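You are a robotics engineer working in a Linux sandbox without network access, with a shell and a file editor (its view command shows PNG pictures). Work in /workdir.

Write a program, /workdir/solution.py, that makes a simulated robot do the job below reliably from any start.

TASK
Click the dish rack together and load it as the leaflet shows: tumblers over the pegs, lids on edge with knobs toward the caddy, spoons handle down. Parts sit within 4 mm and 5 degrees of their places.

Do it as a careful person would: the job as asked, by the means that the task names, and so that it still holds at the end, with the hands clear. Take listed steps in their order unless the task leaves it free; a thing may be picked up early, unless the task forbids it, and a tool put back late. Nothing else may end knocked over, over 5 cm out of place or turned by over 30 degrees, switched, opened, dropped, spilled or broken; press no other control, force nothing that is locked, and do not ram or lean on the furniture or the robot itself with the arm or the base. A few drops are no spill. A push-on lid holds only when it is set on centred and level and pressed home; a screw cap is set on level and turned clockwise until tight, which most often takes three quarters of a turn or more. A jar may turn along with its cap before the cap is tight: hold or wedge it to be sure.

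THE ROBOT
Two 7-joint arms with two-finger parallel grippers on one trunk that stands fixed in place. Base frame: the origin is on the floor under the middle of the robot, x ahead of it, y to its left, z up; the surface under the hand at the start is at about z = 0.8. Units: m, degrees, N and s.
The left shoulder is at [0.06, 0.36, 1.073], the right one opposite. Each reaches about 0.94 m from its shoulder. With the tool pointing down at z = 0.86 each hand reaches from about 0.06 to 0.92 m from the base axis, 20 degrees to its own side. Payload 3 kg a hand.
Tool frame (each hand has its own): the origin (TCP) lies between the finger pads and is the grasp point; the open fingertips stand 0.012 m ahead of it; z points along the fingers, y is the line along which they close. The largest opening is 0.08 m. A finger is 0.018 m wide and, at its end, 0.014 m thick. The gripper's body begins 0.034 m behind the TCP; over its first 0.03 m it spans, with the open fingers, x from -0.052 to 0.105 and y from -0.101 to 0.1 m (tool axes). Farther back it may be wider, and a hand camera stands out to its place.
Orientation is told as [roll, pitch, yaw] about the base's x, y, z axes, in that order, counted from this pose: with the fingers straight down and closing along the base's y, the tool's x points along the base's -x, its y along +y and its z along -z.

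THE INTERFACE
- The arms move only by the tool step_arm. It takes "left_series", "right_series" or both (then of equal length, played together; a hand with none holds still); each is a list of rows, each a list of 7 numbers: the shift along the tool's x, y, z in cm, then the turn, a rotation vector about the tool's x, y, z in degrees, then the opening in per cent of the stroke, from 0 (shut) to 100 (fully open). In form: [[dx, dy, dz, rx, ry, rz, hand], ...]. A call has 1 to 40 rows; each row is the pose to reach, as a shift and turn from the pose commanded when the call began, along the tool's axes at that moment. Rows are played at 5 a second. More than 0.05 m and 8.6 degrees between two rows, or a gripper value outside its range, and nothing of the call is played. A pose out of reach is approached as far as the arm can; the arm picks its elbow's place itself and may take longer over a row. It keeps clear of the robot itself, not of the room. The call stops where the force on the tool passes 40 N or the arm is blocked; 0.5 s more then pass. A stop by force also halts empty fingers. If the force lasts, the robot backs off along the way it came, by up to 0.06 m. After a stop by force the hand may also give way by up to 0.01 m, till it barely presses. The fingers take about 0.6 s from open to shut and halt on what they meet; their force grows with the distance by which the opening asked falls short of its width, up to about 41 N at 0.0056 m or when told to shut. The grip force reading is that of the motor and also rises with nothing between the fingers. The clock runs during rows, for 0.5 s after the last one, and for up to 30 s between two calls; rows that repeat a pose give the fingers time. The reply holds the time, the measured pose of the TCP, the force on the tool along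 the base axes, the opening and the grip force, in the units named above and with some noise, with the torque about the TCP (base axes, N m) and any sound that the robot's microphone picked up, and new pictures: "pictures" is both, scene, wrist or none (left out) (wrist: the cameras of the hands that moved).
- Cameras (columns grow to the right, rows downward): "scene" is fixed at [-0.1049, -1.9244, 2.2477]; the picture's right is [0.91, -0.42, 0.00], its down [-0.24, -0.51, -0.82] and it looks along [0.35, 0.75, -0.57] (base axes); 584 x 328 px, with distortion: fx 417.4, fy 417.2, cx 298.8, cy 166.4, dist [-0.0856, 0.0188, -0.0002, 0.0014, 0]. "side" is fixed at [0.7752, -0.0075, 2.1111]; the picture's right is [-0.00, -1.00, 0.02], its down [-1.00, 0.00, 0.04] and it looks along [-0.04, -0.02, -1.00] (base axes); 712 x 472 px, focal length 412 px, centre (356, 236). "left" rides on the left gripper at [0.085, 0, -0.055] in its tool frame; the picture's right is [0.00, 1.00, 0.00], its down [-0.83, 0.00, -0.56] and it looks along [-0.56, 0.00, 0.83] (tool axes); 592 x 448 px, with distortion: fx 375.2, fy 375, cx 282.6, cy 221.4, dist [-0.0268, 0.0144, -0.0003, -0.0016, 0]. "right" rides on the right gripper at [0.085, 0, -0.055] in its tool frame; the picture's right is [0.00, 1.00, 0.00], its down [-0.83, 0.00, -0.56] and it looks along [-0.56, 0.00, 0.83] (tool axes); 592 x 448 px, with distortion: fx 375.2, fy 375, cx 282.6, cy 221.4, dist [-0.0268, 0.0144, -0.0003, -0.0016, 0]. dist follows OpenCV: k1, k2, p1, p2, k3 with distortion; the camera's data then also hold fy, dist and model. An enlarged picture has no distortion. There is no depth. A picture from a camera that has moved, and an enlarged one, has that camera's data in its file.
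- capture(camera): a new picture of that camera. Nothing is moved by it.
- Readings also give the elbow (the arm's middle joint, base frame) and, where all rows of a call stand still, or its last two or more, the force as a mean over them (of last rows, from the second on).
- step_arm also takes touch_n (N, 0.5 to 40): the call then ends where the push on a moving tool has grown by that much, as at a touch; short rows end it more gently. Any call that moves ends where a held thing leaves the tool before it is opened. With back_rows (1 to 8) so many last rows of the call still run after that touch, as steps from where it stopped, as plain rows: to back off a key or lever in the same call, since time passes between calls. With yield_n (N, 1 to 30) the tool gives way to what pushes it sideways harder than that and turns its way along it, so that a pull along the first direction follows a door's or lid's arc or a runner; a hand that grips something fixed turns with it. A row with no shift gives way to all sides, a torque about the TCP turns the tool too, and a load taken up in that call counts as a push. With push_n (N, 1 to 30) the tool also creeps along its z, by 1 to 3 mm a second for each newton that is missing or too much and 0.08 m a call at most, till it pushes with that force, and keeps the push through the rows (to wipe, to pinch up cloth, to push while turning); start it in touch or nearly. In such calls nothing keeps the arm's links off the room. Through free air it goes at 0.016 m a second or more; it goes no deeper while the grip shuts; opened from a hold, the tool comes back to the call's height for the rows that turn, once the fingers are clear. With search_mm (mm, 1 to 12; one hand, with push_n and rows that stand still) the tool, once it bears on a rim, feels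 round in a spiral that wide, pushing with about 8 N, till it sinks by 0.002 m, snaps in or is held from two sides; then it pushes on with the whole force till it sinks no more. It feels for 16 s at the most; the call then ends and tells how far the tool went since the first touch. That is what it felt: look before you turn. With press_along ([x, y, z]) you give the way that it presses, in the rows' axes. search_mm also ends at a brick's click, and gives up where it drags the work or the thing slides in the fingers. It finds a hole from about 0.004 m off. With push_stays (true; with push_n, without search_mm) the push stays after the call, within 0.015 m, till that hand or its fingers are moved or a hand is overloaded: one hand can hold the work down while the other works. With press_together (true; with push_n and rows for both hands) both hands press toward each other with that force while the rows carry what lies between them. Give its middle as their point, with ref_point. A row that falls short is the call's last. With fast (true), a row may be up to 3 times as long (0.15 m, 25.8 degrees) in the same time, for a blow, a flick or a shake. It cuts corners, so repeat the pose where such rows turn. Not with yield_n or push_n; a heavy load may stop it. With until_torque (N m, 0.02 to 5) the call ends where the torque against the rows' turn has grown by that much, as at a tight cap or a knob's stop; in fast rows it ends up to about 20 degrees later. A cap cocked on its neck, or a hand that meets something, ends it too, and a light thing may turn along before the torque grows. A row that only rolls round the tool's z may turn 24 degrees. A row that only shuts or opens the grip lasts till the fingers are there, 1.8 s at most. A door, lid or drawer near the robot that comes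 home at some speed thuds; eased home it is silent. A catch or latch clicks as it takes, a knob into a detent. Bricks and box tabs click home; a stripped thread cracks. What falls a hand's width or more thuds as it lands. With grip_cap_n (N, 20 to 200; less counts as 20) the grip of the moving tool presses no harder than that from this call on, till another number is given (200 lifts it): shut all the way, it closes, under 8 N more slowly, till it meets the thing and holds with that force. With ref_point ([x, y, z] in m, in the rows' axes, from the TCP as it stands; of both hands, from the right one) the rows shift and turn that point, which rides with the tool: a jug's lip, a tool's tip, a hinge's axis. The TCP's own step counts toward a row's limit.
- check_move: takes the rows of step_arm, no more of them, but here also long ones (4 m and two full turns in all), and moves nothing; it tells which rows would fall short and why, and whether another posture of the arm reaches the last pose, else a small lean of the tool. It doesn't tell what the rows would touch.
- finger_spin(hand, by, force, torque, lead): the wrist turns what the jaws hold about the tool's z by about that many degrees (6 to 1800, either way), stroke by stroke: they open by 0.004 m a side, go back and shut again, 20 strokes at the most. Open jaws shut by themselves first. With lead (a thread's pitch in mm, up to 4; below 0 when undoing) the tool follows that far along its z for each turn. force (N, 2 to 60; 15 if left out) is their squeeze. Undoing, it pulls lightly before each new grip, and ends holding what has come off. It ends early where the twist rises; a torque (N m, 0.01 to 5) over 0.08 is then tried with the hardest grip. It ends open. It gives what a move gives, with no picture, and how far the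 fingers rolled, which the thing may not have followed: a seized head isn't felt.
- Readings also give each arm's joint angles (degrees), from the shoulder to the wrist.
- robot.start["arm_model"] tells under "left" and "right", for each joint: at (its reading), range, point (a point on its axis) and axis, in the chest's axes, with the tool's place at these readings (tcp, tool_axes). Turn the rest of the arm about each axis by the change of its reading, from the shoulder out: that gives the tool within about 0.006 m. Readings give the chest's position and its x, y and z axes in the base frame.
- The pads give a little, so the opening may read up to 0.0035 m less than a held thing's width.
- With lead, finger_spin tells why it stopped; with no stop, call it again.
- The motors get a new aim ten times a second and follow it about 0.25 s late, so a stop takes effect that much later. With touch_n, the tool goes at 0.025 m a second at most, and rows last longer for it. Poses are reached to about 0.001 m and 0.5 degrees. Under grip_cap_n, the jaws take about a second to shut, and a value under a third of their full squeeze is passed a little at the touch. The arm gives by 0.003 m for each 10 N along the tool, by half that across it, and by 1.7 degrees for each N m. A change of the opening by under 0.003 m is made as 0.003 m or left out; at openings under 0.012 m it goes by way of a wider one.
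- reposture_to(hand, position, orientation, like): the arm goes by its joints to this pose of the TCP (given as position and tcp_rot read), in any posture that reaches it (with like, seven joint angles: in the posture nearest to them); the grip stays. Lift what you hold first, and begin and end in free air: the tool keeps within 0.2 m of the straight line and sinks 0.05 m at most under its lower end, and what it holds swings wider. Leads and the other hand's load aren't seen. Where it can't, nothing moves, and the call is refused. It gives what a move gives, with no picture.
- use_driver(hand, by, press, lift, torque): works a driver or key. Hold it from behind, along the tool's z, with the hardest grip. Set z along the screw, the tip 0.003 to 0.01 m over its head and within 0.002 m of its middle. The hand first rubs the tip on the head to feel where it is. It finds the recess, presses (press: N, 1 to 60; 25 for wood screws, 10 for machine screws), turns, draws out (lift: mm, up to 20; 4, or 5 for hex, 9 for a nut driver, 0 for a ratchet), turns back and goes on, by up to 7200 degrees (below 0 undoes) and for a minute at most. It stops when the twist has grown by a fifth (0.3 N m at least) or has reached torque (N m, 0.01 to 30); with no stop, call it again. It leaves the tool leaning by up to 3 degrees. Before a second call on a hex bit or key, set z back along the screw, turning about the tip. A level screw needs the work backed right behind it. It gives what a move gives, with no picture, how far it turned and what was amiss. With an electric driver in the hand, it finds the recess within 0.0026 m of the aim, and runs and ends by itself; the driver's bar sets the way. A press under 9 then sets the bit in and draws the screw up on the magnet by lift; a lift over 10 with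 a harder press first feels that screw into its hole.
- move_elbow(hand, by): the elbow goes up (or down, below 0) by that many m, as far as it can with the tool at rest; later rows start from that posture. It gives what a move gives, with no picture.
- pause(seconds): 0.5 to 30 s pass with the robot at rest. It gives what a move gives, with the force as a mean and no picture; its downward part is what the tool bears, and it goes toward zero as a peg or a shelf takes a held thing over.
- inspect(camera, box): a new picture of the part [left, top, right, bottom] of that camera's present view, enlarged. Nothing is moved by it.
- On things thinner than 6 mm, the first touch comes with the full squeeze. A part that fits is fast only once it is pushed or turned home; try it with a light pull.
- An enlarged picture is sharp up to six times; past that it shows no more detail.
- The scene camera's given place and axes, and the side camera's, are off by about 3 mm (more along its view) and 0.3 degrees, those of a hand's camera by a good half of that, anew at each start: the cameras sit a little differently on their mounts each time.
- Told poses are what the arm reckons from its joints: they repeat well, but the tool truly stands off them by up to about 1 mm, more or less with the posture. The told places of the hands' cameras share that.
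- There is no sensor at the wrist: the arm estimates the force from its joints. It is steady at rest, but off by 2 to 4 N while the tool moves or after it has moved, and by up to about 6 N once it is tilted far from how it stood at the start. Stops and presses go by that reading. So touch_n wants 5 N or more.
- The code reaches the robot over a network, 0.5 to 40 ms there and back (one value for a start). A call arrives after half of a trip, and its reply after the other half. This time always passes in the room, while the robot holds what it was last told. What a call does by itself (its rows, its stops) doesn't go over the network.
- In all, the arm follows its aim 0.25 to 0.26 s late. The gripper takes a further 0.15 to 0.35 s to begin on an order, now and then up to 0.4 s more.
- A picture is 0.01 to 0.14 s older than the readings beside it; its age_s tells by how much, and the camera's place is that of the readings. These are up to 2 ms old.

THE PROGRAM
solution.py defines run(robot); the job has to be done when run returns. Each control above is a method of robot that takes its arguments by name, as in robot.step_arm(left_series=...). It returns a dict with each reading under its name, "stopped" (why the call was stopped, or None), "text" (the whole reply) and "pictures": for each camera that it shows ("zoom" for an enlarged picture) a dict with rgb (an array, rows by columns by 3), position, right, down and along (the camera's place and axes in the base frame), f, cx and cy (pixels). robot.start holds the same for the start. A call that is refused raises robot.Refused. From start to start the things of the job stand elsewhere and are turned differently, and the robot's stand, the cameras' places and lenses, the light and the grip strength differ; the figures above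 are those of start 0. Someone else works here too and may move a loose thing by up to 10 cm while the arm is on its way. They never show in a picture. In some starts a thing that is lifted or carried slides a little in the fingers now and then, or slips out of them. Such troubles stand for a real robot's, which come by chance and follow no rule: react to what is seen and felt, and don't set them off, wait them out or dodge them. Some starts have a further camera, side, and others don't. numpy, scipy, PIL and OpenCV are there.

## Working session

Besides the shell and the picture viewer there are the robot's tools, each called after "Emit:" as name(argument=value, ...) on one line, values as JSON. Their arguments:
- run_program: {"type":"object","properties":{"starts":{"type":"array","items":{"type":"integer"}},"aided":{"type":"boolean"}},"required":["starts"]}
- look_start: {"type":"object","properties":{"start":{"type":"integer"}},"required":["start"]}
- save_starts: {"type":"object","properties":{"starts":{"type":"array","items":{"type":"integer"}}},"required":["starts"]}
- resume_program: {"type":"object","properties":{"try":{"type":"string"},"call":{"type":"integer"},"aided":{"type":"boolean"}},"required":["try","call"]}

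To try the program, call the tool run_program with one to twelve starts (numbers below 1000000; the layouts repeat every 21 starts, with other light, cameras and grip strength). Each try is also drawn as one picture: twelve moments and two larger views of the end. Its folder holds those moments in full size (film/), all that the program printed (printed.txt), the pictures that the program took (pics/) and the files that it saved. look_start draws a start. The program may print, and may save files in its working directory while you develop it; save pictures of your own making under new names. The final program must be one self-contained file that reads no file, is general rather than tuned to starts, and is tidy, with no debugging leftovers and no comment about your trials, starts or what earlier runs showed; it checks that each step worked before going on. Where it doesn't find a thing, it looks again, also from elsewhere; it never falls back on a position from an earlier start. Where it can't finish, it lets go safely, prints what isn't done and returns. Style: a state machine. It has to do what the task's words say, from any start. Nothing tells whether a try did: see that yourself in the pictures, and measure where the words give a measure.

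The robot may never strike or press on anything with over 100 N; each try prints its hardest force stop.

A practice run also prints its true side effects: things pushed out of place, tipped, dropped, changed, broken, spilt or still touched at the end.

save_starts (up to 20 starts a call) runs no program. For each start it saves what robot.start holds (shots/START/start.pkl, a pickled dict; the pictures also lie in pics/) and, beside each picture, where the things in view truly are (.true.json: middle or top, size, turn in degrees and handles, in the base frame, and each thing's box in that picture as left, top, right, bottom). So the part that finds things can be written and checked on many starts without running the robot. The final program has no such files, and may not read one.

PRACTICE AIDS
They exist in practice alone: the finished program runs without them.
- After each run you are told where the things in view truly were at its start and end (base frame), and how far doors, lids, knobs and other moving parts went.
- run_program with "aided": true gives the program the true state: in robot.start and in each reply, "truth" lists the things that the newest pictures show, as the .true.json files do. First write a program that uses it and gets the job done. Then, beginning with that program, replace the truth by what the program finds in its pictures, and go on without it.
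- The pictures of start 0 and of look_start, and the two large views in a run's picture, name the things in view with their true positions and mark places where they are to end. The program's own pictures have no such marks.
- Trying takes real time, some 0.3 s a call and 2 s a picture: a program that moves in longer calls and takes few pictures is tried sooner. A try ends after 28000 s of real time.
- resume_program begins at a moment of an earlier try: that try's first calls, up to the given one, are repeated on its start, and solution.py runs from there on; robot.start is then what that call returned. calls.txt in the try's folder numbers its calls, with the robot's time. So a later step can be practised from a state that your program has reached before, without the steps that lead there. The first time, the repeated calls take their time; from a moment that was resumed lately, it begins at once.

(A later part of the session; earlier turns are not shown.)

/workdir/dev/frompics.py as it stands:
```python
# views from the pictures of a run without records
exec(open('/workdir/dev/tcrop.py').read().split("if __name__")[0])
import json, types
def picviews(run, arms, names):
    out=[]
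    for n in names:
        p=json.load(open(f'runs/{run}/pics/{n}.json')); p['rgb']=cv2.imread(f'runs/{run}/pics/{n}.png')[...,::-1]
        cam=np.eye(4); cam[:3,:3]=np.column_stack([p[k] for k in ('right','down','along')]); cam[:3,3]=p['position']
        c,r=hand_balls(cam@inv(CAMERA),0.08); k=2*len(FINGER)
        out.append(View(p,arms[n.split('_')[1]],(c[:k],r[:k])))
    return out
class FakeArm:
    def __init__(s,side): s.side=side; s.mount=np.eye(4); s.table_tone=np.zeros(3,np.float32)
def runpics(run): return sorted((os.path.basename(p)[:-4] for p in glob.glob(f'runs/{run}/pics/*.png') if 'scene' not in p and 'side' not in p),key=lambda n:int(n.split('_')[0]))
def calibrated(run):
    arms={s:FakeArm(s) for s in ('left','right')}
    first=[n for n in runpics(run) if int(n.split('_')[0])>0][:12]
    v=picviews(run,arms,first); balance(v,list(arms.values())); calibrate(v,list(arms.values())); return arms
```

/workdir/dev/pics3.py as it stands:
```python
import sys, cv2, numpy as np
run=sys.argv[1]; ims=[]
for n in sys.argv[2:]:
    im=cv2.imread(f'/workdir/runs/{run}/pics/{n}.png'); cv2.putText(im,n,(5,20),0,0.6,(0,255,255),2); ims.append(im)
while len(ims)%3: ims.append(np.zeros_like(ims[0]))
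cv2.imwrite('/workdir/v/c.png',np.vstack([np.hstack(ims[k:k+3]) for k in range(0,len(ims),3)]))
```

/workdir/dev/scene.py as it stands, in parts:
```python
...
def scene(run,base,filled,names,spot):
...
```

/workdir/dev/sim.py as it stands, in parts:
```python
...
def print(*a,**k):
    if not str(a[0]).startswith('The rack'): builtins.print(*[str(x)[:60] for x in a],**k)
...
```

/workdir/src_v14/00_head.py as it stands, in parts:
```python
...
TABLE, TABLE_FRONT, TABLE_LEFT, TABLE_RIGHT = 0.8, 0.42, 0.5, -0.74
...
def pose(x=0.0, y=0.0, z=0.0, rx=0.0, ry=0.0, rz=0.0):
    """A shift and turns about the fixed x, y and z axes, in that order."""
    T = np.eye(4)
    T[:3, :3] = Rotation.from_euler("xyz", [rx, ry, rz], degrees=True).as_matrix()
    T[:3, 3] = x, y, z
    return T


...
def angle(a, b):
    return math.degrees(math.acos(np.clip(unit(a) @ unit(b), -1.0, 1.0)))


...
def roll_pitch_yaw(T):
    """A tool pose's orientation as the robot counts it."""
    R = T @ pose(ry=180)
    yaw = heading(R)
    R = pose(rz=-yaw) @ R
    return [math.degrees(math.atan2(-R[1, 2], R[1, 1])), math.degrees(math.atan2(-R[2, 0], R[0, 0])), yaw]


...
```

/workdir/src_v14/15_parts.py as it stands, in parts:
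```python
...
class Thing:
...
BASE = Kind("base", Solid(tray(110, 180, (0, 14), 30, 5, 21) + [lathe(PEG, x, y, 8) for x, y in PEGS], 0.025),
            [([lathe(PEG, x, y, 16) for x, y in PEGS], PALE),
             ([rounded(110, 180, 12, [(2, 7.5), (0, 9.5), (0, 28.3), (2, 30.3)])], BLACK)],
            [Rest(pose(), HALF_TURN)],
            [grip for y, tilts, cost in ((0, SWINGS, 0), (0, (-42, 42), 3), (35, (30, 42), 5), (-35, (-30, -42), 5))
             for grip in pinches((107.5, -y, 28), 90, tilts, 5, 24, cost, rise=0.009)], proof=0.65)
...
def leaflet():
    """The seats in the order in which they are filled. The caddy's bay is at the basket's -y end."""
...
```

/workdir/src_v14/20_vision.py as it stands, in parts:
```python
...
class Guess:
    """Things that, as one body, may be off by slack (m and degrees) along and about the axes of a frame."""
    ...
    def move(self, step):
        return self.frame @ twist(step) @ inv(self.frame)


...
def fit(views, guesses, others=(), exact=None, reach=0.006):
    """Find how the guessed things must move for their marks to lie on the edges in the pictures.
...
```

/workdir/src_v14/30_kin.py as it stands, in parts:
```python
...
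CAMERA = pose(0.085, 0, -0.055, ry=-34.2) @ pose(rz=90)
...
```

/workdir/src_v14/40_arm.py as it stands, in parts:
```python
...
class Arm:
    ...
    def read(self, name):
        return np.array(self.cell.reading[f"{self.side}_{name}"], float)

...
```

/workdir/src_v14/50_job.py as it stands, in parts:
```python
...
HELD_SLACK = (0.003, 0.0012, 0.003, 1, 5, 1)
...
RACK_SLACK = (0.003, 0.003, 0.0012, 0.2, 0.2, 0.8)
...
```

```bash
cd /workdir && sed -n 1,330p src/20_vision.py
```

```text
# ---------------------------------------------------------------- pictures

GLOBE = unit([p for p in itertools.product(range(-2, 3), repeat=3) if any(p)])
LYING_SLACK = (0.01, 0.01, 0.0005, 0.3, 0.3, 8)
FALLEN_SLACK = (0.01, 0.01, 0.01, 10, 10, 10)
ASLANT_SLACK = (0.004, 0.004, 0.003, 3, 3, 3)
VIEW_SLACK = (0.0004, 0.0004, 0.0004, 0.06, 0.06, 0.06)
OTHER_ARM_SLACK = (0.0015, 0.0015, 0.001, 0.2, 0.2, 0.2)


class View:
    """A picture of a hand camera, with the balls of the robot that may stand in it."""

    def __init__(self, picture, arm, balls):
        self.rgb = np.ascontiguousarray(picture["rgb"])
        self.height, self.width = self.rgb.shape[:2]
        self.focal = np.array([picture["f"], picture.get("fy", picture["f"])], float)
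        self.centre = np.array([picture["cx"], picture["cy"]], float) - 0.5
        self.dist = np.array(picture.get("dist", np.zeros(5)), float)
        self.told = np.eye(4)
        axes = np.column_stack([picture[k] for k in ("right", "down", "along")])
        self.told[:3, :3] = Rotation.from_matrix(axes).as_matrix()
        self.told[:3, 3] = picture["position"]
        self.arm = arm
        self.robot_depth = np.full((self.height, self.width), np.inf, np.float32)
        centres, radii = self.local(balls[0]), balls[1] + 0.003
        for k in np.argsort(-centres[:, 2]):
            if centres[k, 2] > 0:
                self.fill(self.robot_depth, centres[k] + radii[k] * GLOBE, centres[k, 2])

    @property
    def T(self):
        return self.told @ self.arm.mount

    def local(self, points):
        return carry(inv(self.T), points)

    def pixels(self, local):
        depth = np.maximum(local[..., 2], 0.005)
        x, y = local[..., 0] / depth, local[..., 1] / depth
        k1, k2, p1, p2, k3 = self.dist
        r = np.minimum(x * x + y * y, 1.5)
        near = r < 1.5
        bent = np.stack([x * k + near * (2 * p1 * x * y + p2 * (r + 2 * x * x)),
                         y * k + near * (p1 * (r + 2 * y * y) + 2 * p2 * x * y)], -1)
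        return bent * self.focal + self.centre

    def project(self, points):
        return self.pixels(self.local(points))

    def fill(self, image, local, value):
        corners = cv2.convexHull(np.round(np.clip(self.pixels(local), -2e4, 2e4) * 8).astype(np.int32))
        cv2.fillConvexPoly(image, corners, float(value), shift=3)

    def lookup(self, image, uv):
        u, v = np.moveaxis(np.round(np.clip(uv, 0, (self.width - 1, self.height - 1))).astype(int), -1, 0)
        return image[v, u]

    def sees(self, points, things=()):
        """Which points are in the picture and hidden neither by the robot nor by these things."""
        local = self.local(points)
        uv = self.pixels(local)
        seen = (local[..., 2] > 0.02) & (uv > 3).all(-1) & (uv < (self.width - 4, self.height - 4)).all(-1)
        seen &= self.lookup(self.robot_depth, uv) > local[..., 2]
        for thing in things:
            seen[seen] = ~thing.hides(self.T[:3, 3], points[seen])
        return seen

    def layer(self, mix):
        """The picture, smoothed a little, as a mix of its colours or, with no mix, in colour."""
        rgb = cv2.GaussianBlur(self.rgb.astype(np.float32) / 255, (0, 0), 0.7)
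        return rgb if mix is None else rgb @ np.array(mix, np.float32)

    def tones(self):
        """Lightness, blueness and redness of each pixel against the bare table, as log ratios."""
        log = np.log(cv2.GaussianBlur(self.rgb.astype(np.float32), (0, 0), 1.0) + 6)
        return log @ np.array([(1 / 3, -1, 1), (1 / 3, 0, -1), (1 / 3, 1, 0)], np.float32) - self.arm.table_tone


def sample(image, uv):
    uv = uv.astype(np.float32)
    return cv2.remap(image, uv[..., 0], uv[..., 1], cv2.INTER_LINEAR, borderMode=cv2.BORDER_REPLICATE)


def outline(view, pieces, T, others, spacing=3.0):
    """Visible points on the outer contour of the pieces: their place on the thing and their normal in the picture."""
    points, normals = [np.zeros((0, 3))], [np.zeros((0, 2))]
    covered = np.zeros((view.height, view.width), np.uint8)
    eye = inv(view.T) @ T
    for piece in pieces:
        local = carry(eye, piece)
        uv = view.pixels(local)
        if local[:, 2].min() < 0.01 or (uv.max(0) < 0).any() or (uv.min(0) > (view.width, view.height)).any():
            continue
        view.fill(covered, local, 1)
        a = cv2.convexHull(uv.astype(np.float32), returnPoints=False).ravel()
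        b = np.roll(a, -1)
        edges = uv[b] - uv[a]
        lengths = norm(edges, axis=1) + 1e-9
        ends = np.cumsum(lengths)
        marks = np.arange(spacing / 2, min(ends[-1], 2e4), spacing)
        k = np.searchsorted(ends, marks)
        share = (1 - (ends[k] - marks) / lengths[k])[:, None]
        za, zb = local[a[k], 2:], local[b[k], 2:]
        share = share * za / (share * za + (1 - share) * zb)
        points.append(piece[a[k]] * (1 - share) + piece[b[k]] * share)
        normal = np.c_[edges[k, 1], -edges[k, 0]] / lengths[k, None]
        normals.append(normal * np.sign(((uv[a[k]] - uv.mean(0)) * normal).sum(1))[:, None])
    points, normals = np.vstack(points), np.vstack(normals)
    beside = view.pixels(carry(eye, points)) + 2.0 * normals
    outer = np.flatnonzero(view.lookup(covered, beside) == 0)
    outer = outer[np.unique(np.floor(beside[outer] / (0.8 * spacing)) @ (1, 1e5), return_index=True)[1]]
    outer = outer[view.sees(carry(T, points[outer]), others)]
    return points[outer], normals[outer]


def edge_offsets(image, uv, normals, reach):
    """How far along each normal the picture's edge lies, and how strong it is."""
    steps = np.arange(-reach - 1.5, reach + 1.6, 0.5)
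    tangents = normals[:, ::-1] * (1, -1)
    line = uv[:, None] + steps[None, :, None] * normals[:, None]
    profile = sum(sample(image, line + side * tangents[:, None]) for side in (-1.3, 0, 1.3)) / 3
    fall = profile[:, :-4] - profile[:, 4:]
    fall = norm(fall, axis=-1) / 1.4 if fall.ndim == 3 else fall
    steps = steps[2:-2]
    peak = (fall[:, 1:-1] >= fall[:, :-2]) & (fall[:, 1:-1] > fall[:, 2:])
    k = 1 + np.argmax(peak * fall[:, 1:-1] * np.exp(-0.5 * (steps[1:-1] / reach) ** 2), axis=1)
    rows = np.arange(len(k))
    before, here, after = fall[rows, k - 1], fall[rows, k], fall[rows, k + 1]
    offset = steps[k] + np.clip(0.25 * (after - before) / np.maximum(2 * here - before - after, 1e-6), -0.5, 0.5)
    return offset, np.maximum(here, 0) * peak[rows, k - 1]


@dataclass
class Guess:
    """Things that, as one body, may be off by slack (m and degrees) along and about the axes of a frame."""
    things: list
    slack: tuple
    frame: np.ndarray = None

    def __post_init__(self):
        if self.frame is None:
            self.frame = pose(*self.things[0].middle)

    def move(self, step):
        return self.frame @ twist(step) @ inv(self.frame)


@dataclass
class Match:
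    """The move that fits, the share of the contour that the pictures bear out, and the length of that contour.

    Weakest is that share among the stretches of contour that fix the least certain level direction.
    """
    move: np.ndarray
    support: float = 0.0
    weakest: float = 0.0
    length: int = 0

    @property
    def proof(self):
        return min(self.support, self.weakest + 0.15)


def fit(views, guesses, others=(), exact=None, reach=0.006):
    """Find how the guessed things must move for their marks to lie on the edges in the pictures.

    Every view but the exact one may be a little off as a whole, the more so if it is the other arm's.
    """
    movers = guesses + [Guess([], (0,) * 6 if view is exact else VIEW_SLACK if exact is None or view.arm is exact.arm
                              else OTHER_ARM_SLACK, guesses[0].frame) for view in views]
    others = [other for other in others if all(other not in guess.things for guess in guesses)]
    sigma = np.concatenate([np.r_[mover.slack[:3], np.radians(mover.slack[3:])] for mover in movers]) + 1e-7
    offset = np.zeros((len(movers), 6))
    layer = functools.cache(View.layer)
    for reach in reach / 2 ** np.arange(round(math.log2(reach / 0.0004))):
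        moves = [np.array([mover.move(now + step) for step in 1e-5 * np.eye(7, 6, -1)])
                 for mover, now in zip(movers, offset)]
        parts = [(g, thing.T, Thing(thing.kind, moves[g][0] @ thing.T))
                 for g, guess in enumerate(guesses) for thing in guess.things]
        rows, facts, swelling = [], [], []
        for (g, guessed, thing), (v, view) in itertools.product(parts, enumerate(views, len(guesses))):
            screens = others + thing.screens + [other for _, _, other in parts if other is not thing]
            T = moves[v][0] @ thing.T
            for pieces, stuff in thing.kind.marks:
                points, normals = outline(view, pieces, T, screens)
                if len(points) < 6:
                    continue
                local = view.local(carry(T, points))
                uv, zoom = view.pixels(local), view.focal[0] / np.median(local[:, 2])
                span = float(np.clip(reach * zoom, 2.5, 20))
                miss, strength = edge_offsets(layer(view, stuff.edge), uv, normals, span)
                row = np.zeros((len(miss), len(movers), 6))
                for k, nudged in ((g, moves[v][0] @ moves[g][1:] @ guessed), (v, moves[v][1:] @ thing.T)):
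                    row[:, k] = ((view.project(carry(nudged, points)) - uv) * normals).sum(2).T * 1e5
                rows.append(row.reshape(len(miss), -1))
                facts.append(np.broadcast_arrays(miss, np.clip(strength / 0.04 - 0.3, 0, 1), span / 3.5, g))
                swelling.append(0.2 + 0.0002 * zoom)
        if not rows:
            return [Match(np.eye(4)) for _ in guesses]
        miss, weight, scale, owner = np.hstack(facts)
        J = np.c_[np.vstack(rows), np.repeat(np.eye(len(rows)), [len(row) for row in rows], 0)]
        stiffness = np.r_[sigma, swelling] ** -2
        pull = stiffness * np.r_[offset.ravel(), np.zeros(len(rows))]
        step = np.zeros(J.shape[1])
        for _ in range(8):
            w = 0.1 * weight / (scale ** 2 + (miss - J @ step) ** 2)
            step = np.linalg.solve(J.T * w @ J + np.diag(stiffness), J.T * w @ miss - pull)
        offset = offset + step[:offset.size].reshape(-1, 6)
    borne = weight * (np.abs(miss - J @ step) < 1.4 * scale)
    matches = []
    for g, guess in enumerate(guesses):
        level = unit(J[owner == g, 6 * g:6 * g + 3]) @ guess.frame[:2, :3].T
        shares = eigvalsh(level.T * borne[owner == g] @ level, level.T @ level + np.eye(2))
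        support = borne[owner == g].sum() / max(len(level), 1)
        matches.append(Match(guess.move(offset[g]), support, shares[0], len(level)))
    return matches


def settle(views, thing, others, slack, exact=None):
    """Fit a thing that stands level or, if that is borne out clearly better, lies aslant as on the mat's edge."""
    match, = fit(views, [Guess([thing], slack)], others, exact)
    if match.support < 0.8:
        aslant, = fit(views, [Guess([thing], ASLANT_SLACK)], others, exact)
        sunk = not thing.fallen and (thing.middle - carry(aslant.move, thing.middle))[2] > 0.003
        if aslant.support > match.support + 0.1 and not sunk:
            return aslant
    return match


# ---------------------------------------------------------------- the table seen from above

class Plan:
    """A grid over the table, in which pictures are redrawn as if seen from straight above."""

    def __init__(self, grain, low=(0.36, -0.92), high=(1.2, 0.66)):
        self.grain, self.low = grain, np.array(low)
        self.xy = np.stack(np.meshgrid(*(np.arange(a, b, grain) for a, b in zip(low, high)), indexing="ij"), -1)

    def locate(self, view, height):
        """The pixels of the grid's points at a height, and which of them the view sees steeply enough."""
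        points = np.dstack([self.xy, np.full(self.xy.shape[:2], TABLE + height)])
        seen = view.T[2, 3] - TABLE > 0.6 * norm(points - view.T[:3, 3], axis=-1)
        uv = np.zeros(self.xy.shape, np.float32)
        uv[seen] = view.project(points[seen])
        seen[seen] = view.sees(points[seen])
        return uv, seen

    def redraw(self, view, image):
        uv, seen = self.locate(view, 0.0)
        return sample(image, uv), seen


def grain_matches(plan, first, second):
    """Places where a patch of the table's grain lies in two redrawn pictures."""
    (a, seen_a), (b, seen_b) = first, second
    both = cv2.erode((seen_a & seen_b).astype(np.uint8), np.ones((37, 37)), borderValue=0)
    pairs = []
    for i, j in np.argwhere(both[::28, ::28]) * 28:
        score = cv2.matchTemplate(b[i - 18:i + 19, j - 18:j + 19], a[i - 11:i + 12, j - 11:j + 12],
                                  cv2.TM_CCOEFF_NORMED)
        u, v = np.unravel_index(score.argmax(), score.shape)
        if score[u, v] > 0.75 and 0 < u < 14 and 0 < v < 14:
            peak = score[u - 1:u + 2, v - 1:v + 2]
            slope = np.array([peak[2, 1] - peak[0, 1], peak[1, 2] - peak[1, 0]]) / 2
            skew = (peak[0, 2] + peak[2, 0] - peak[0, 0] - peak[2, 2]) / 4
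            bend = np.array([[2 * peak[1, 1] - peak[0, 1] - peak[2, 1], skew],
                             [skew, 2 * peak[1, 1] - peak[1, 0] - peak[1, 2]]])
            if np.linalg.eigvalsh(bend)[0] > 0.04:
                shift = np.linalg.solve(bend, slope) + (u - 7, v - 7)
                pairs.append((plan.xy[i, j], plan.xy[i, j] + plan.grain * shift))
    return np.array(pairs).reshape(-1, 2, 2)


def calibrate(views, arms):
    """Correct the cameras' mounts so that all pictures agree on where the table's grain lies."""
    plan = Plan(0.0012)
    drawn = [plan.redraw(view, view.layer(BLACK.edge)) for view in views]
    unknowns = 6 * (len(arms) + len(views))
    rows, misses = [np.zeros((0, unknowns))], [np.zeros(0)]
    for a, b in itertools.combinations(range(len(views)), 2):
        pairs = grain_matches(plan, drawn[a], drawn[b])
        J = np.zeros((len(pairs), 2, unknowns))
        for k, spots, sign in ((a, pairs[:, 0], 1), (b, pairs[:, 1], -1)):
            rays = views[k].local(np.c_[spots, np.full(len(spots), TABLE)])
            for n, step in enumerate(1e-5 * np.eye(6)):
                T = views[k].T @ twist(step)
                along = rays @ T[:3, :3].T
                moved = T[:2, 3] + along[:, :2] * (TABLE - T[2, 3]) / along[:, 2:]
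                for first in (arms.index(views[k].arm), len(arms) + k):
                    J[:, :, 6 * first + n] += sign * (moved - spots) * 1e5
        rows.append(J.reshape(-1, unknowns))
        misses.append((pairs[:, 1] - pairs[:, 0]).ravel())
    J, miss = np.vstack(rows), np.concatenate(misses)
    sigma = np.repeat([0.0018, 0.003] * len(arms) + [0.0003, 0.0004] * len(views), 3)
    fix = np.zeros(unknowns)
    for scale in np.geomspace(0.003, 0.0003, 10):
        w = 0.3 * scale ** 2 / (scale ** 2 + (miss - J @ fix) ** 2) ** 2
        fix = np.linalg.solve(J.T * w @ J + np.diag(sigma ** -2), J.T * w @ miss)
    for k, arm in enumerate(arms):
        arm.mount = arm.mount @ twist(fix[6 * k:6 * k + 6])


def balance(views, arms):
    """Take each camera's colour of the bare table, which is the commonest warm tone on it."""
    plan = Plan(0.008, (0.44, -0.65), (0.95, 0.48))
    for arm in arms:
        drawn = [plan.redraw(view, view.tones()) for view in views if view.arm is arm]
        tones = np.vstack([tone[seen] for tone, seen in drawn])
        warm = np.abs(tones[:, 1] - np.percentile(tones[:, 1], 22)) < 0.12
        arm.table_tone = arm.table_tone + np.median(tones[warm], 0)


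# ---------------------------------------------------------------- finding things

LEVEL = 0.008


def ground(things, spots):
    """The height at which what falls on these spots comes to lie: on the table or in the basket."""
    height = np.full(spots.shape[:-1], TABLE)
    for basket in (thing for thing in things if thing.kind is BASKET):
        inside = (np.abs((spots - basket.T[:2, 3]) @ basket.T[:2, :2]) < BASKET.solid.high[:2]).all(-1)
        height[inside] = basket.T[2, 3] + 0.019
    return height
```

```bash
cd /workdir && cat dev/scene.py | cut -c1-200 | head -50; cat > dev/t430.py <<'EOF'
exec(open('/workdir/dev/scene.py').read())
run='065_start360'; arms=calibrated(run)
seats=leaflet(); seats[0].thing=Thing(BASE,pose(0.761,-0.102,TABLE,rz=180))
for s in seats[1:]: s.thing=Thing(s.kind,s.T)
basket=seats[9].thing
for names,k in ((['426_right','427_left'],10),(['429_right','430_left'],10),(['456_right','457_left'],11),(['459_right','460_left'],11)):
    views=picviews(run,arms,names); s=seats[k]
    tool=views[0].told@inv(CAMERA)
    print(names,'tool',R1(tool[:3,3]),np.round(roll_pitch_yaw(tool),1))
    res=[]
    for g in s.kind.grips[::3]:
        for slide in (0,-8,8,16,-16):
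            T=tool@pose(ry=slide)@inv(g.T)
            for _ in range(2):
                m,r=fit(views,[Guess([Thing(s.kind,T)],HELD_SLACK,tool),Guess([basket],RACK_SLACK)],[seats[10].thing] if k==11 else [],views[0]); T=m.move@T
            D=inv(r.move@s.T)@T
            res.append((round(m.support,2),round(r.support,2),R1(r.move[:3,:3]@basket.middle+r.move[:3,3]-basket.middle),'lean %.1f'%(-math.degrees(math.asin(D[1,2]))),R1(D[:3,3])))
    for r in sorted(res)[::-1][:3]: print('   ',*r)
EOF
python dev/t430.py
```

```text
# rebuild a job from the pictures of a run without records: job=scene(run, base xy yaw, filled seats, last n pictures)
exec(open('/workdir/dev/frompics.py').read())
import resource
def peak(): return resource.getrusage(resource.RUSAGE_SELF).ru_maxrss//1024
def first_things(run,arms):
    path=f'/tmp/first_{run}.pkl'
    if not os.path.exists(path):
        sc=Scan(picviews(run,arms,[n for n in runpics(run) if int(n.split('_')[0])>0][:12])); sc.find_furnishings()
        for kind in SEARCH_ORDER: sc.find(kind,sum(s.kind is kind for s in leaflet()))
        p=[t.T for t in sc.known if t.kind is PANEL]
        sc.known.append(Thing(HOLDER, pose(*sum(p)[:2, 3] / 2, TABLE, rz=heading(p[0]))))
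        pickle.dump([(t.kind.name,t.T) for t in sc.known],open(path,'wb'))
    return [Thing(KINDS[k],T) for k,T in pickle.load(open(path,'rb'))]
def scene(run,base,filled,names,spot):
    arms=calibrated(run); first=first_things(run,arms)
    start=pickle.load(open('shots/%d/start.pkl'%(int(run.split('start')[1])%21),'rb'))
    job=Job(types.SimpleNamespace(start=start,Refused=KeyError)); seats=job.seats
    seats[0].thing=Thing(BASE,pose(base[0],base[1],TABLE,rz=base[2]))
    for s in seats[1:filled]: s.thing=Thing(s.kind,s.T)
    job.cell.things=job.rack+[t for t in first if t.kind in (MAT,STAND,HOLDER)]
    views=picviews(run,arms,names); job.tour=lambda: views; job.surveys=1; job.in_doubt=True; job.last_seen=np.array(spot)
    print('before',peak(),'MB'); t=time.time(); job.survey(); print('survey %.0fs'%(time.time()-t),peak(),'MB')
    print(*[f'{x.kind.name}{R1(x.middle)}{heading(x.T):.0f}{" z"+R1(x.T[:3,2],1) if x.fallen else ""};' for x in job.cell.things if x not in job.rack],*['MISSING '+k.name for k in SEARCH_ORDER if job.
    return job,views
['426_right', '427_left'] tool [760.9 18.1 1115.4] [ 26.2  55.2 -67.8]
    0.68 0.56 [0.7 2.8 -0.1] lean -2.7 [-0.8 69.7 291.9]
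    0.68 0.56 [0.6 2.8 -0.1] lean -2.7 [-0.8 69.7 291.9]
    0.68 0.56 [0.6 2.7 -0.1] lean -2.7 [-0.9 69.7 291.9]
['429_right', '430_left'] tool [760.4 16.5 1092.4] [ 26.8  55.7 -67.3]
    0.69 0.56 [0.2 2.3 0.0] lean -2.1 [-1.1 47.1 290.7]
    0.68 0.56 [0.3 2.4 0.0] lean -2.1 [-1.0 47.0 290.7]
    0.68 0.56 [0.3 2.3 0.0] lean -2.1 [-1.0 47.0 290.7]
['456_right', '457_left'] tool [761.6 -56.1 1115.9] [ -1.1  55.2 -91.3]
    0.37 0.26 [-0.4 0.7 0.4] lean -6.8 [0.3 69.2 153.9]
    0.31 0.25 [-1.2 0.7 -0.5] lean -12.3 [-1.0 69.5 148.7]
    0.3 0.26 [-0.3 3.1 0.6] lean 3.6 [0.2 74.6 152.7]
['459_right', '460_left'] tool [761.6 -55.9 1089.8] [ -1.   63.9 -90.4]
    0.37 0.27 [-0.8 0.9 1.0] lean 2.2 [0.5 48.5 153.5]
    0.3 0.26 [-0.7 0.6 1.0] lean -4.2 [-0.1 45.6 149.8]
    0.28 0.27 [-0.7 0.7 1.0] lean -4.1 [-0.1 45.6 149.8]
```

```bash
cd /workdir && sed -i 's/TABLE,rz=180))/TABLE,rz=0))/' dev/t430.py && sed -i 's/for slide in (0,-8,8,16,-16)/for slide in (0,-5,5,10,-10)/; s/\[:3\]: print/[:4]: print/; s/R1(D\[:3,3\])))/R1(D[:3,3]),"pitch in hand %.1f"%angle(T[:3,2],-tool[:3,2]),R1((inv(tool)@T@pose(z=0.029))[:3,3])))/' dev/t430.py && python dev/t430.py; python dev/pics3.py 065_start360 426_right 429_right 430_left 442_right 444_right 456_right
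```

```text
['426_right', '427_left'] tool [760.9 18.1 1115.4] [ 26.2  55.2 -67.8]
    0.69 0.61 [-0.3 2.0 0.3] lean -2.7 [0.9 69.4 -0.6] pitch in hand 29.1 [-3.6 -0.1 1.7]
    0.69 0.61 [-0.3 2.0 0.3] lean -2.7 [0.9 69.4 -0.6] pitch in hand 29.1 [-3.6 -0.1 1.7]
    0.69 0.61 [-0.3 2.0 0.3] lean -2.7 [0.9 69.4 -0.6] pitch in hand 29.1 [-3.6 -0.1 1.7]
    0.69 0.61 [-0.3 2.0 0.3] lean -2.7 [0.9 69.4 -0.6] pitch in hand 29.1 [-3.6 -0.1 1.7]
['429_right', '430_left'] tool [760.4 16.5 1092.4] [ 26.8  55.7 -67.3]
    0.69 0.58 [-0.4 1.3 -0.0] lean -2.1 [1.1 47.1 0.3] pitch in hand 29.1 [-3.5 -0.1 1.7]
    0.69 0.58 [-0.4 1.3 -0.0] lean -2.1 [1.1 47.1 0.3] pitch in hand 29.1 [-3.5 -0.1 1.7]
    0.69 0.58 [-0.4 1.3 -0.0] lean -2.1 [1.1 47.1 0.2] pitch in hand 29.1 [-3.5 -0.1 1.7]
    0.69 0.58 [-0.3 1.4 0.0] lean -2.1 [1.1 47.1 0.3] pitch in hand 29.1 [-3.5 -0.1 1.7]
['456_right', '457_left'] tool [761.6 -56.1 1115.9] [ -1.1  55.2 -91.3]
    0.35 0.69 [-0.1 -0.2 0.5] lean -7.0 [-0.2 68.7 -3.0] pitch in hand 27.8 [0.2 -0.6 4.9]
    0.34 0.7 [-0.2 -0.3 0.3] lean -7.7 [0.3 69.4 -1.9] pitch in hand 27.1 [0.1 -0.6 3.4]
    0.32 0.74 [-0.2 -0.3 -0.0] lean -11.1 [0.0 69.7 1.7] pitch in hand 23.7 [-0.4 -0.7 -0.4]
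    0.26 0.71 [-0.1 -0.3 0.4] lean 3.6 [-0.5 76.4 -2.9] pitch in hand 38.4 [1.8 -0.6 3.3]
['459_right', '460_left'] tool [761.6 -55.9 1089.8] [ -1.   63.9 -90.4]
    0.37 0.67 [-0.7 0.3 1.0] lean 2.1 [-0.5 48.4 -2.2] pitch in hand 28.3 [0.6 -0.5 3.4]
    0.36 0.67 [-0.8 0.5 1.0] lean 2.4 [-0.2 47.8 -3.3] pitch in hand 28.5 [0.5 -0.5 4.9]
    0.29 0.69 [-0.6 -0.1 0.9] lean 13.0 [0.1 55.6 -2.3] pitch in hand 39.1 [2.3 -0.6 3.0]
    0.28 0.69 [-0.6 -0.1 0.8] lean 13.2 [0.0 56.0 -2.1] pitch in hand 39.3 [2.5 -0.6 2.7]
```

View /workdir/v/c.png

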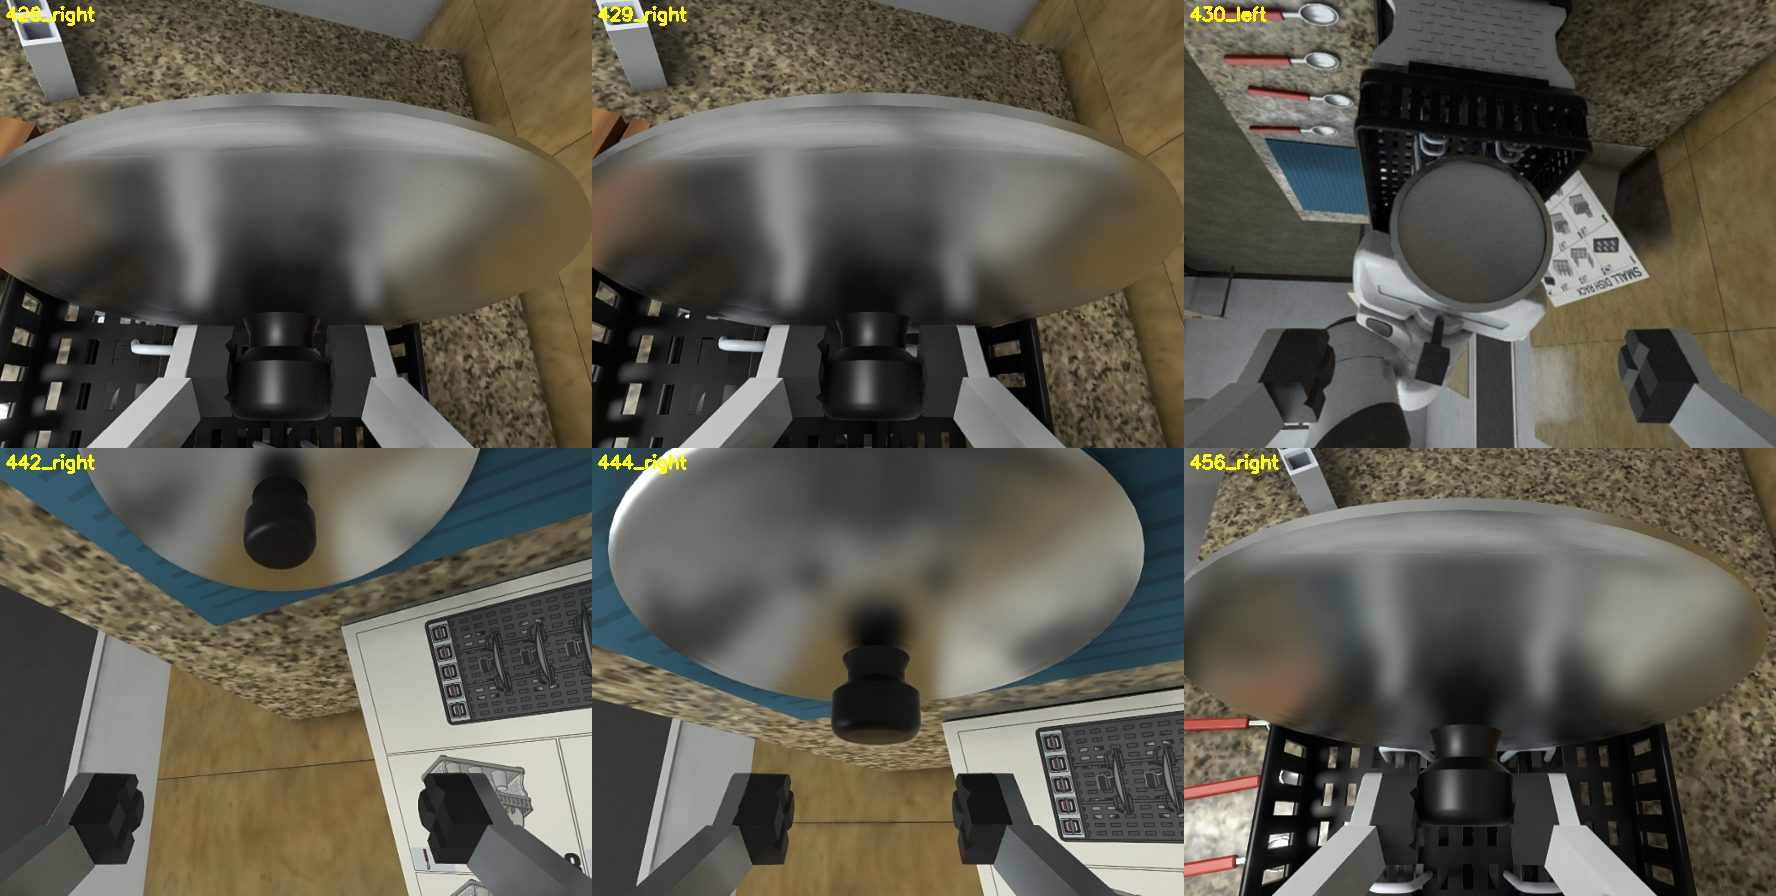

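```bash
cd /workdir && cat > dev/t431.py <<'EOF'
exec(open('/workdir/dev/scene.py').read())
run='065_start360'; arms=calibrated(run)
seats=leaflet(); seats[0].thing=Thing(BASE,pose(0.761,-0.102,TABLE,rz=0))
for s in seats[1:]: s.thing=Thing(s.kind,s.T)
basket=seats[9].thing
for names,k in ((['456_right','457_left'],11),(['459_right','460_left'],11)):
    views=picviews(run,arms,names); s=seats[k]
    tool=views[0].told@inv(CAMERA)
    g=s.kind.grips[2]
    def go(T,slack,reach,n=1):
        for _ in range(n):
            m,r=fit(views,[Guess([Thing(s.kind,T)],slack,tool),Guess([basket],RACK_SLACK)],[seats[10].thing],views[0],reach=reach); T=m.move@T
        D=inv(r.move@s.T)@T
        return (round(m.support,2),round(r.support,2),'lean %.1f'%(-math.degrees(math.asin(D[1,2]))),R1(D[:3,3]),"pitch in hand %.1f"%angle(T[:3,2],-tool[:3,2]),R1((inv(tool)@T@pose(z=0.029))[:3,3]))
    for x in (-0.007,0,0.007):
        for z in (-0.007,0,0.007):
            print(x,z,*go(tool@pose(x,0,z)@inv(g.T),HELD_SLACK,0.006))
    for reach in (0.006,0.012,0.02):
        for n in (1,2,3): print('wide',reach,n,*go(tool@inv(g.T),(0.008,0.0012,0.008,1,8,1),reach,n))
EOF
python dev/t431.py
```

```text
-0.007 -0.007 0.21 0.7 lean -4.1 [1.0 66.2 13.2] pitch in hand 30.7 [-13.2 -0.0 -5.8]
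-0.007 0 0.18 0.67 lean 2.0 [-0.5 66.0 3.3] pitch in hand 36.8 [-9.8 -0.3 3.8]
-0.007 0.007 0.18 0.69 lean 1.6 [-0.3 66.6 -3.3] pitch in hand 36.4 [-5.1 -0.4 8.7]
0 -0.007 0.18 0.71 lean -3.5 [-0.5 74.7 5.5] pitch in hand 31.3 [-1.8 -1.3 -4.4]
0 0 0.22 0.7 lean 1.5 [-0.1 74.4 -0.8] pitch in hand 36.3 [-0.3 -0.7 2.1]
0 0.007 0.46 0.72 lean -1.3 [0.6 64.3 -8.4] pitch in hand 33.6 [-3.2 0.1 13.3]
0.007 -0.007 0.28 0.69 lean -3.3 [0.8 77.6 1.4] pitch in hand 31.5 [3.0 0.2 -2.8]
0.007 0 0.42 0.7 lean -0.0 [-0.8 76.5 -3.7] pitch in hand 34.8 [3.9 -0.7 3.0]
0.007 0.007 0.56 0.7 lean -2.9 [0.3 69.9 -8.5] pitch in hand 31.9 [2.6 -0.2 9.6]
wide 0.006 1 0.22 0.69 lean 1.8 [-0.3 74.7 -0.9] pitch in hand 36.6 [-0.1 -0.8 2.1]
wide 0.006 2 0.24 0.7 lean 4.8 [-0.2 79.4 -1.5] pitch in hand 39.6 [3.1 -0.5 0.8]
wide 0.006 3 0.21 0.7 lean 7.3 [-0.3 83.9 -1.1] pitch in hand 42.1 [5.4 -0.8 -1.2]
wide 0.012 1 0.25 0.7 lean 4.3 [-0.2 78.6 -1.8] pitch in hand 39.1 [2.8 -0.5 1.3]
wide 0.012 2 0.23 0.71 lean 6.7 [-0.2 83.2 -1.1] pitch in hand 41.5 [5.1 -0.6 -1.0]
wide 0.012 3 0.24 0.7 lean 7.2 [-0.1 84.3 -0.9] pitch in hand 42.0 [5.7 -0.4 -1.6]
wide 0.02 1 0.25 0.71 lean 3.3 [-0.6 75.8 -3.1] pitch in hand 38.2 [1.5 -0.6 3.7]
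wide 0.02 2 0.26 0.71 lean 3.5 [-0.6 76.4 -3.0] pitch in hand 38.3 [1.7 -0.6 3.4]
wide 0.02 3 0.27 0.71 lean 3.5 [-0.6 76.4 -3.0] pitch in hand 38.3 [1.7 -0.6 3.4]
-0.007 -0.007 0.14 0.65 lean 6.1 [0.6 42.4 11.7] pitch in hand 32.3 [-12.1 -0.2 -4.7]
-0.007 0 0.16 0.64 lean 11.6 [-0.2 42.2 2.1] pitch in hand 37.7 [-10.6 -0.4 5.4]
-0.007 0.007 0.19 0.68 lean 4.7 [0.9 40.1 -5.0] pitch in hand 30.8 [-7.0 0.6 10.0]
0 -0.007 0.19 0.66 lean 5.5 [-1.4 52.0 7.0] pitch in hand 31.6 [-1.4 -1.8 -5.1]
0 0 0.19 0.68 lean 8.3 [-0.1 50.4 -1.0] pitch in hand 34.5 [-1.1 -0.4 2.6]
0 0.007 0.45 0.7 lean 7.2 [0.5 43.4 -9.5] pitch in hand 33.4 [-3.3 0.2 13.3]
0.007 -0.007 0.26 0.66 lean 5.0 [-0.2 54.6 2.0] pitch in hand 31.2 [2.9 -0.4 -2.3]
0.007 0 0.39 0.7 lean 8.6 [-0.2 53.5 -5.2] pitch in hand 34.7 [3.5 -0.7 5.1]
0.007 0.007 0.72 0.7 lean 6.1 [0.4 48.2 -9.0] pitch in hand 32.2 [1.4 -0.1 10.3]
wide 0.006 1 0.2 0.68 lean 8.4 [-0.0 50.7 -1.0] pitch in hand 34.6 [-0.9 -0.3 2.5]
wide 0.006 2 0.26 0.69 lean 12.7 [-0.3 55.2 -2.6] pitch in hand 38.8 [2.1 -0.6 3.4]
wide 0.006 3 0.29 0.69 lean 12.3 [-0.1 54.7 -2.9] pitch in hand 38.5 [1.9 -0.6 3.8]
wide 0.012 1 0.2 0.68 lean 8.4 [0.0 50.7 -1.3] pitch in hand 34.6 [-0.7 -0.4 2.9]
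wide 0.012 2 0.29 0.69 lean 12.0 [-0.2 54.2 -3.2] pitch in hand 38.2 [1.7 -0.7 4.3]
wide 0.012 3 0.31 0.69 lean 10.3 [-0.1 50.4 -5.2] pitch in hand 36.5 [-0.0 -0.4 7.1]
wide 0.02 1 0.22 0.68 lean 7.1 [0.2 48.4 -2.9] pitch in hand 33.3 [-1.5 -0.3 5.0]
wide 0.02 2 0.3 0.69 lean 10.0 [0.1 50.0 -5.2] pitch in hand 36.1 [-0.3 -0.3 7.3]
wide 0.02 3 0.28 0.7 lean 9.9 [0.1 49.8 -5.3] pitch in hand 36.0 [-0.3 -0.2 7.4]
```

```bash
cd /workdir && ls && wc -l src/*.py && diff -r src src_v14 && cmp solution.py sol_v14.py && echo same
```

```text
E3.pkl
__pycache__
cal.py
dev
dv.py
fitshape.py
fs2.py
m1.py
m2.py
m3.py
mk.sh
mont.py
pics
runs
shots
sol_v10.py
sol_v11.py
sol_v12.py
sol_v13.py
sol_v14.py
solution.py
src
src_v1
src_v10
src_v11
src_v12
src_v13
src_v14
src_v2
src_v3
src_v4
src_v5
src_v6
src_v7
src_v8
src_v9
start0
summ.py
sv
v
   103 src/00_head.py
    76 src/10_shapes.py
   358 src/15_parts.py
   545 src/20_vision.py
    99 src/30_kin.py
   359 src/40_arm.py
   669 src/50_job.py
  2209 total
same
```

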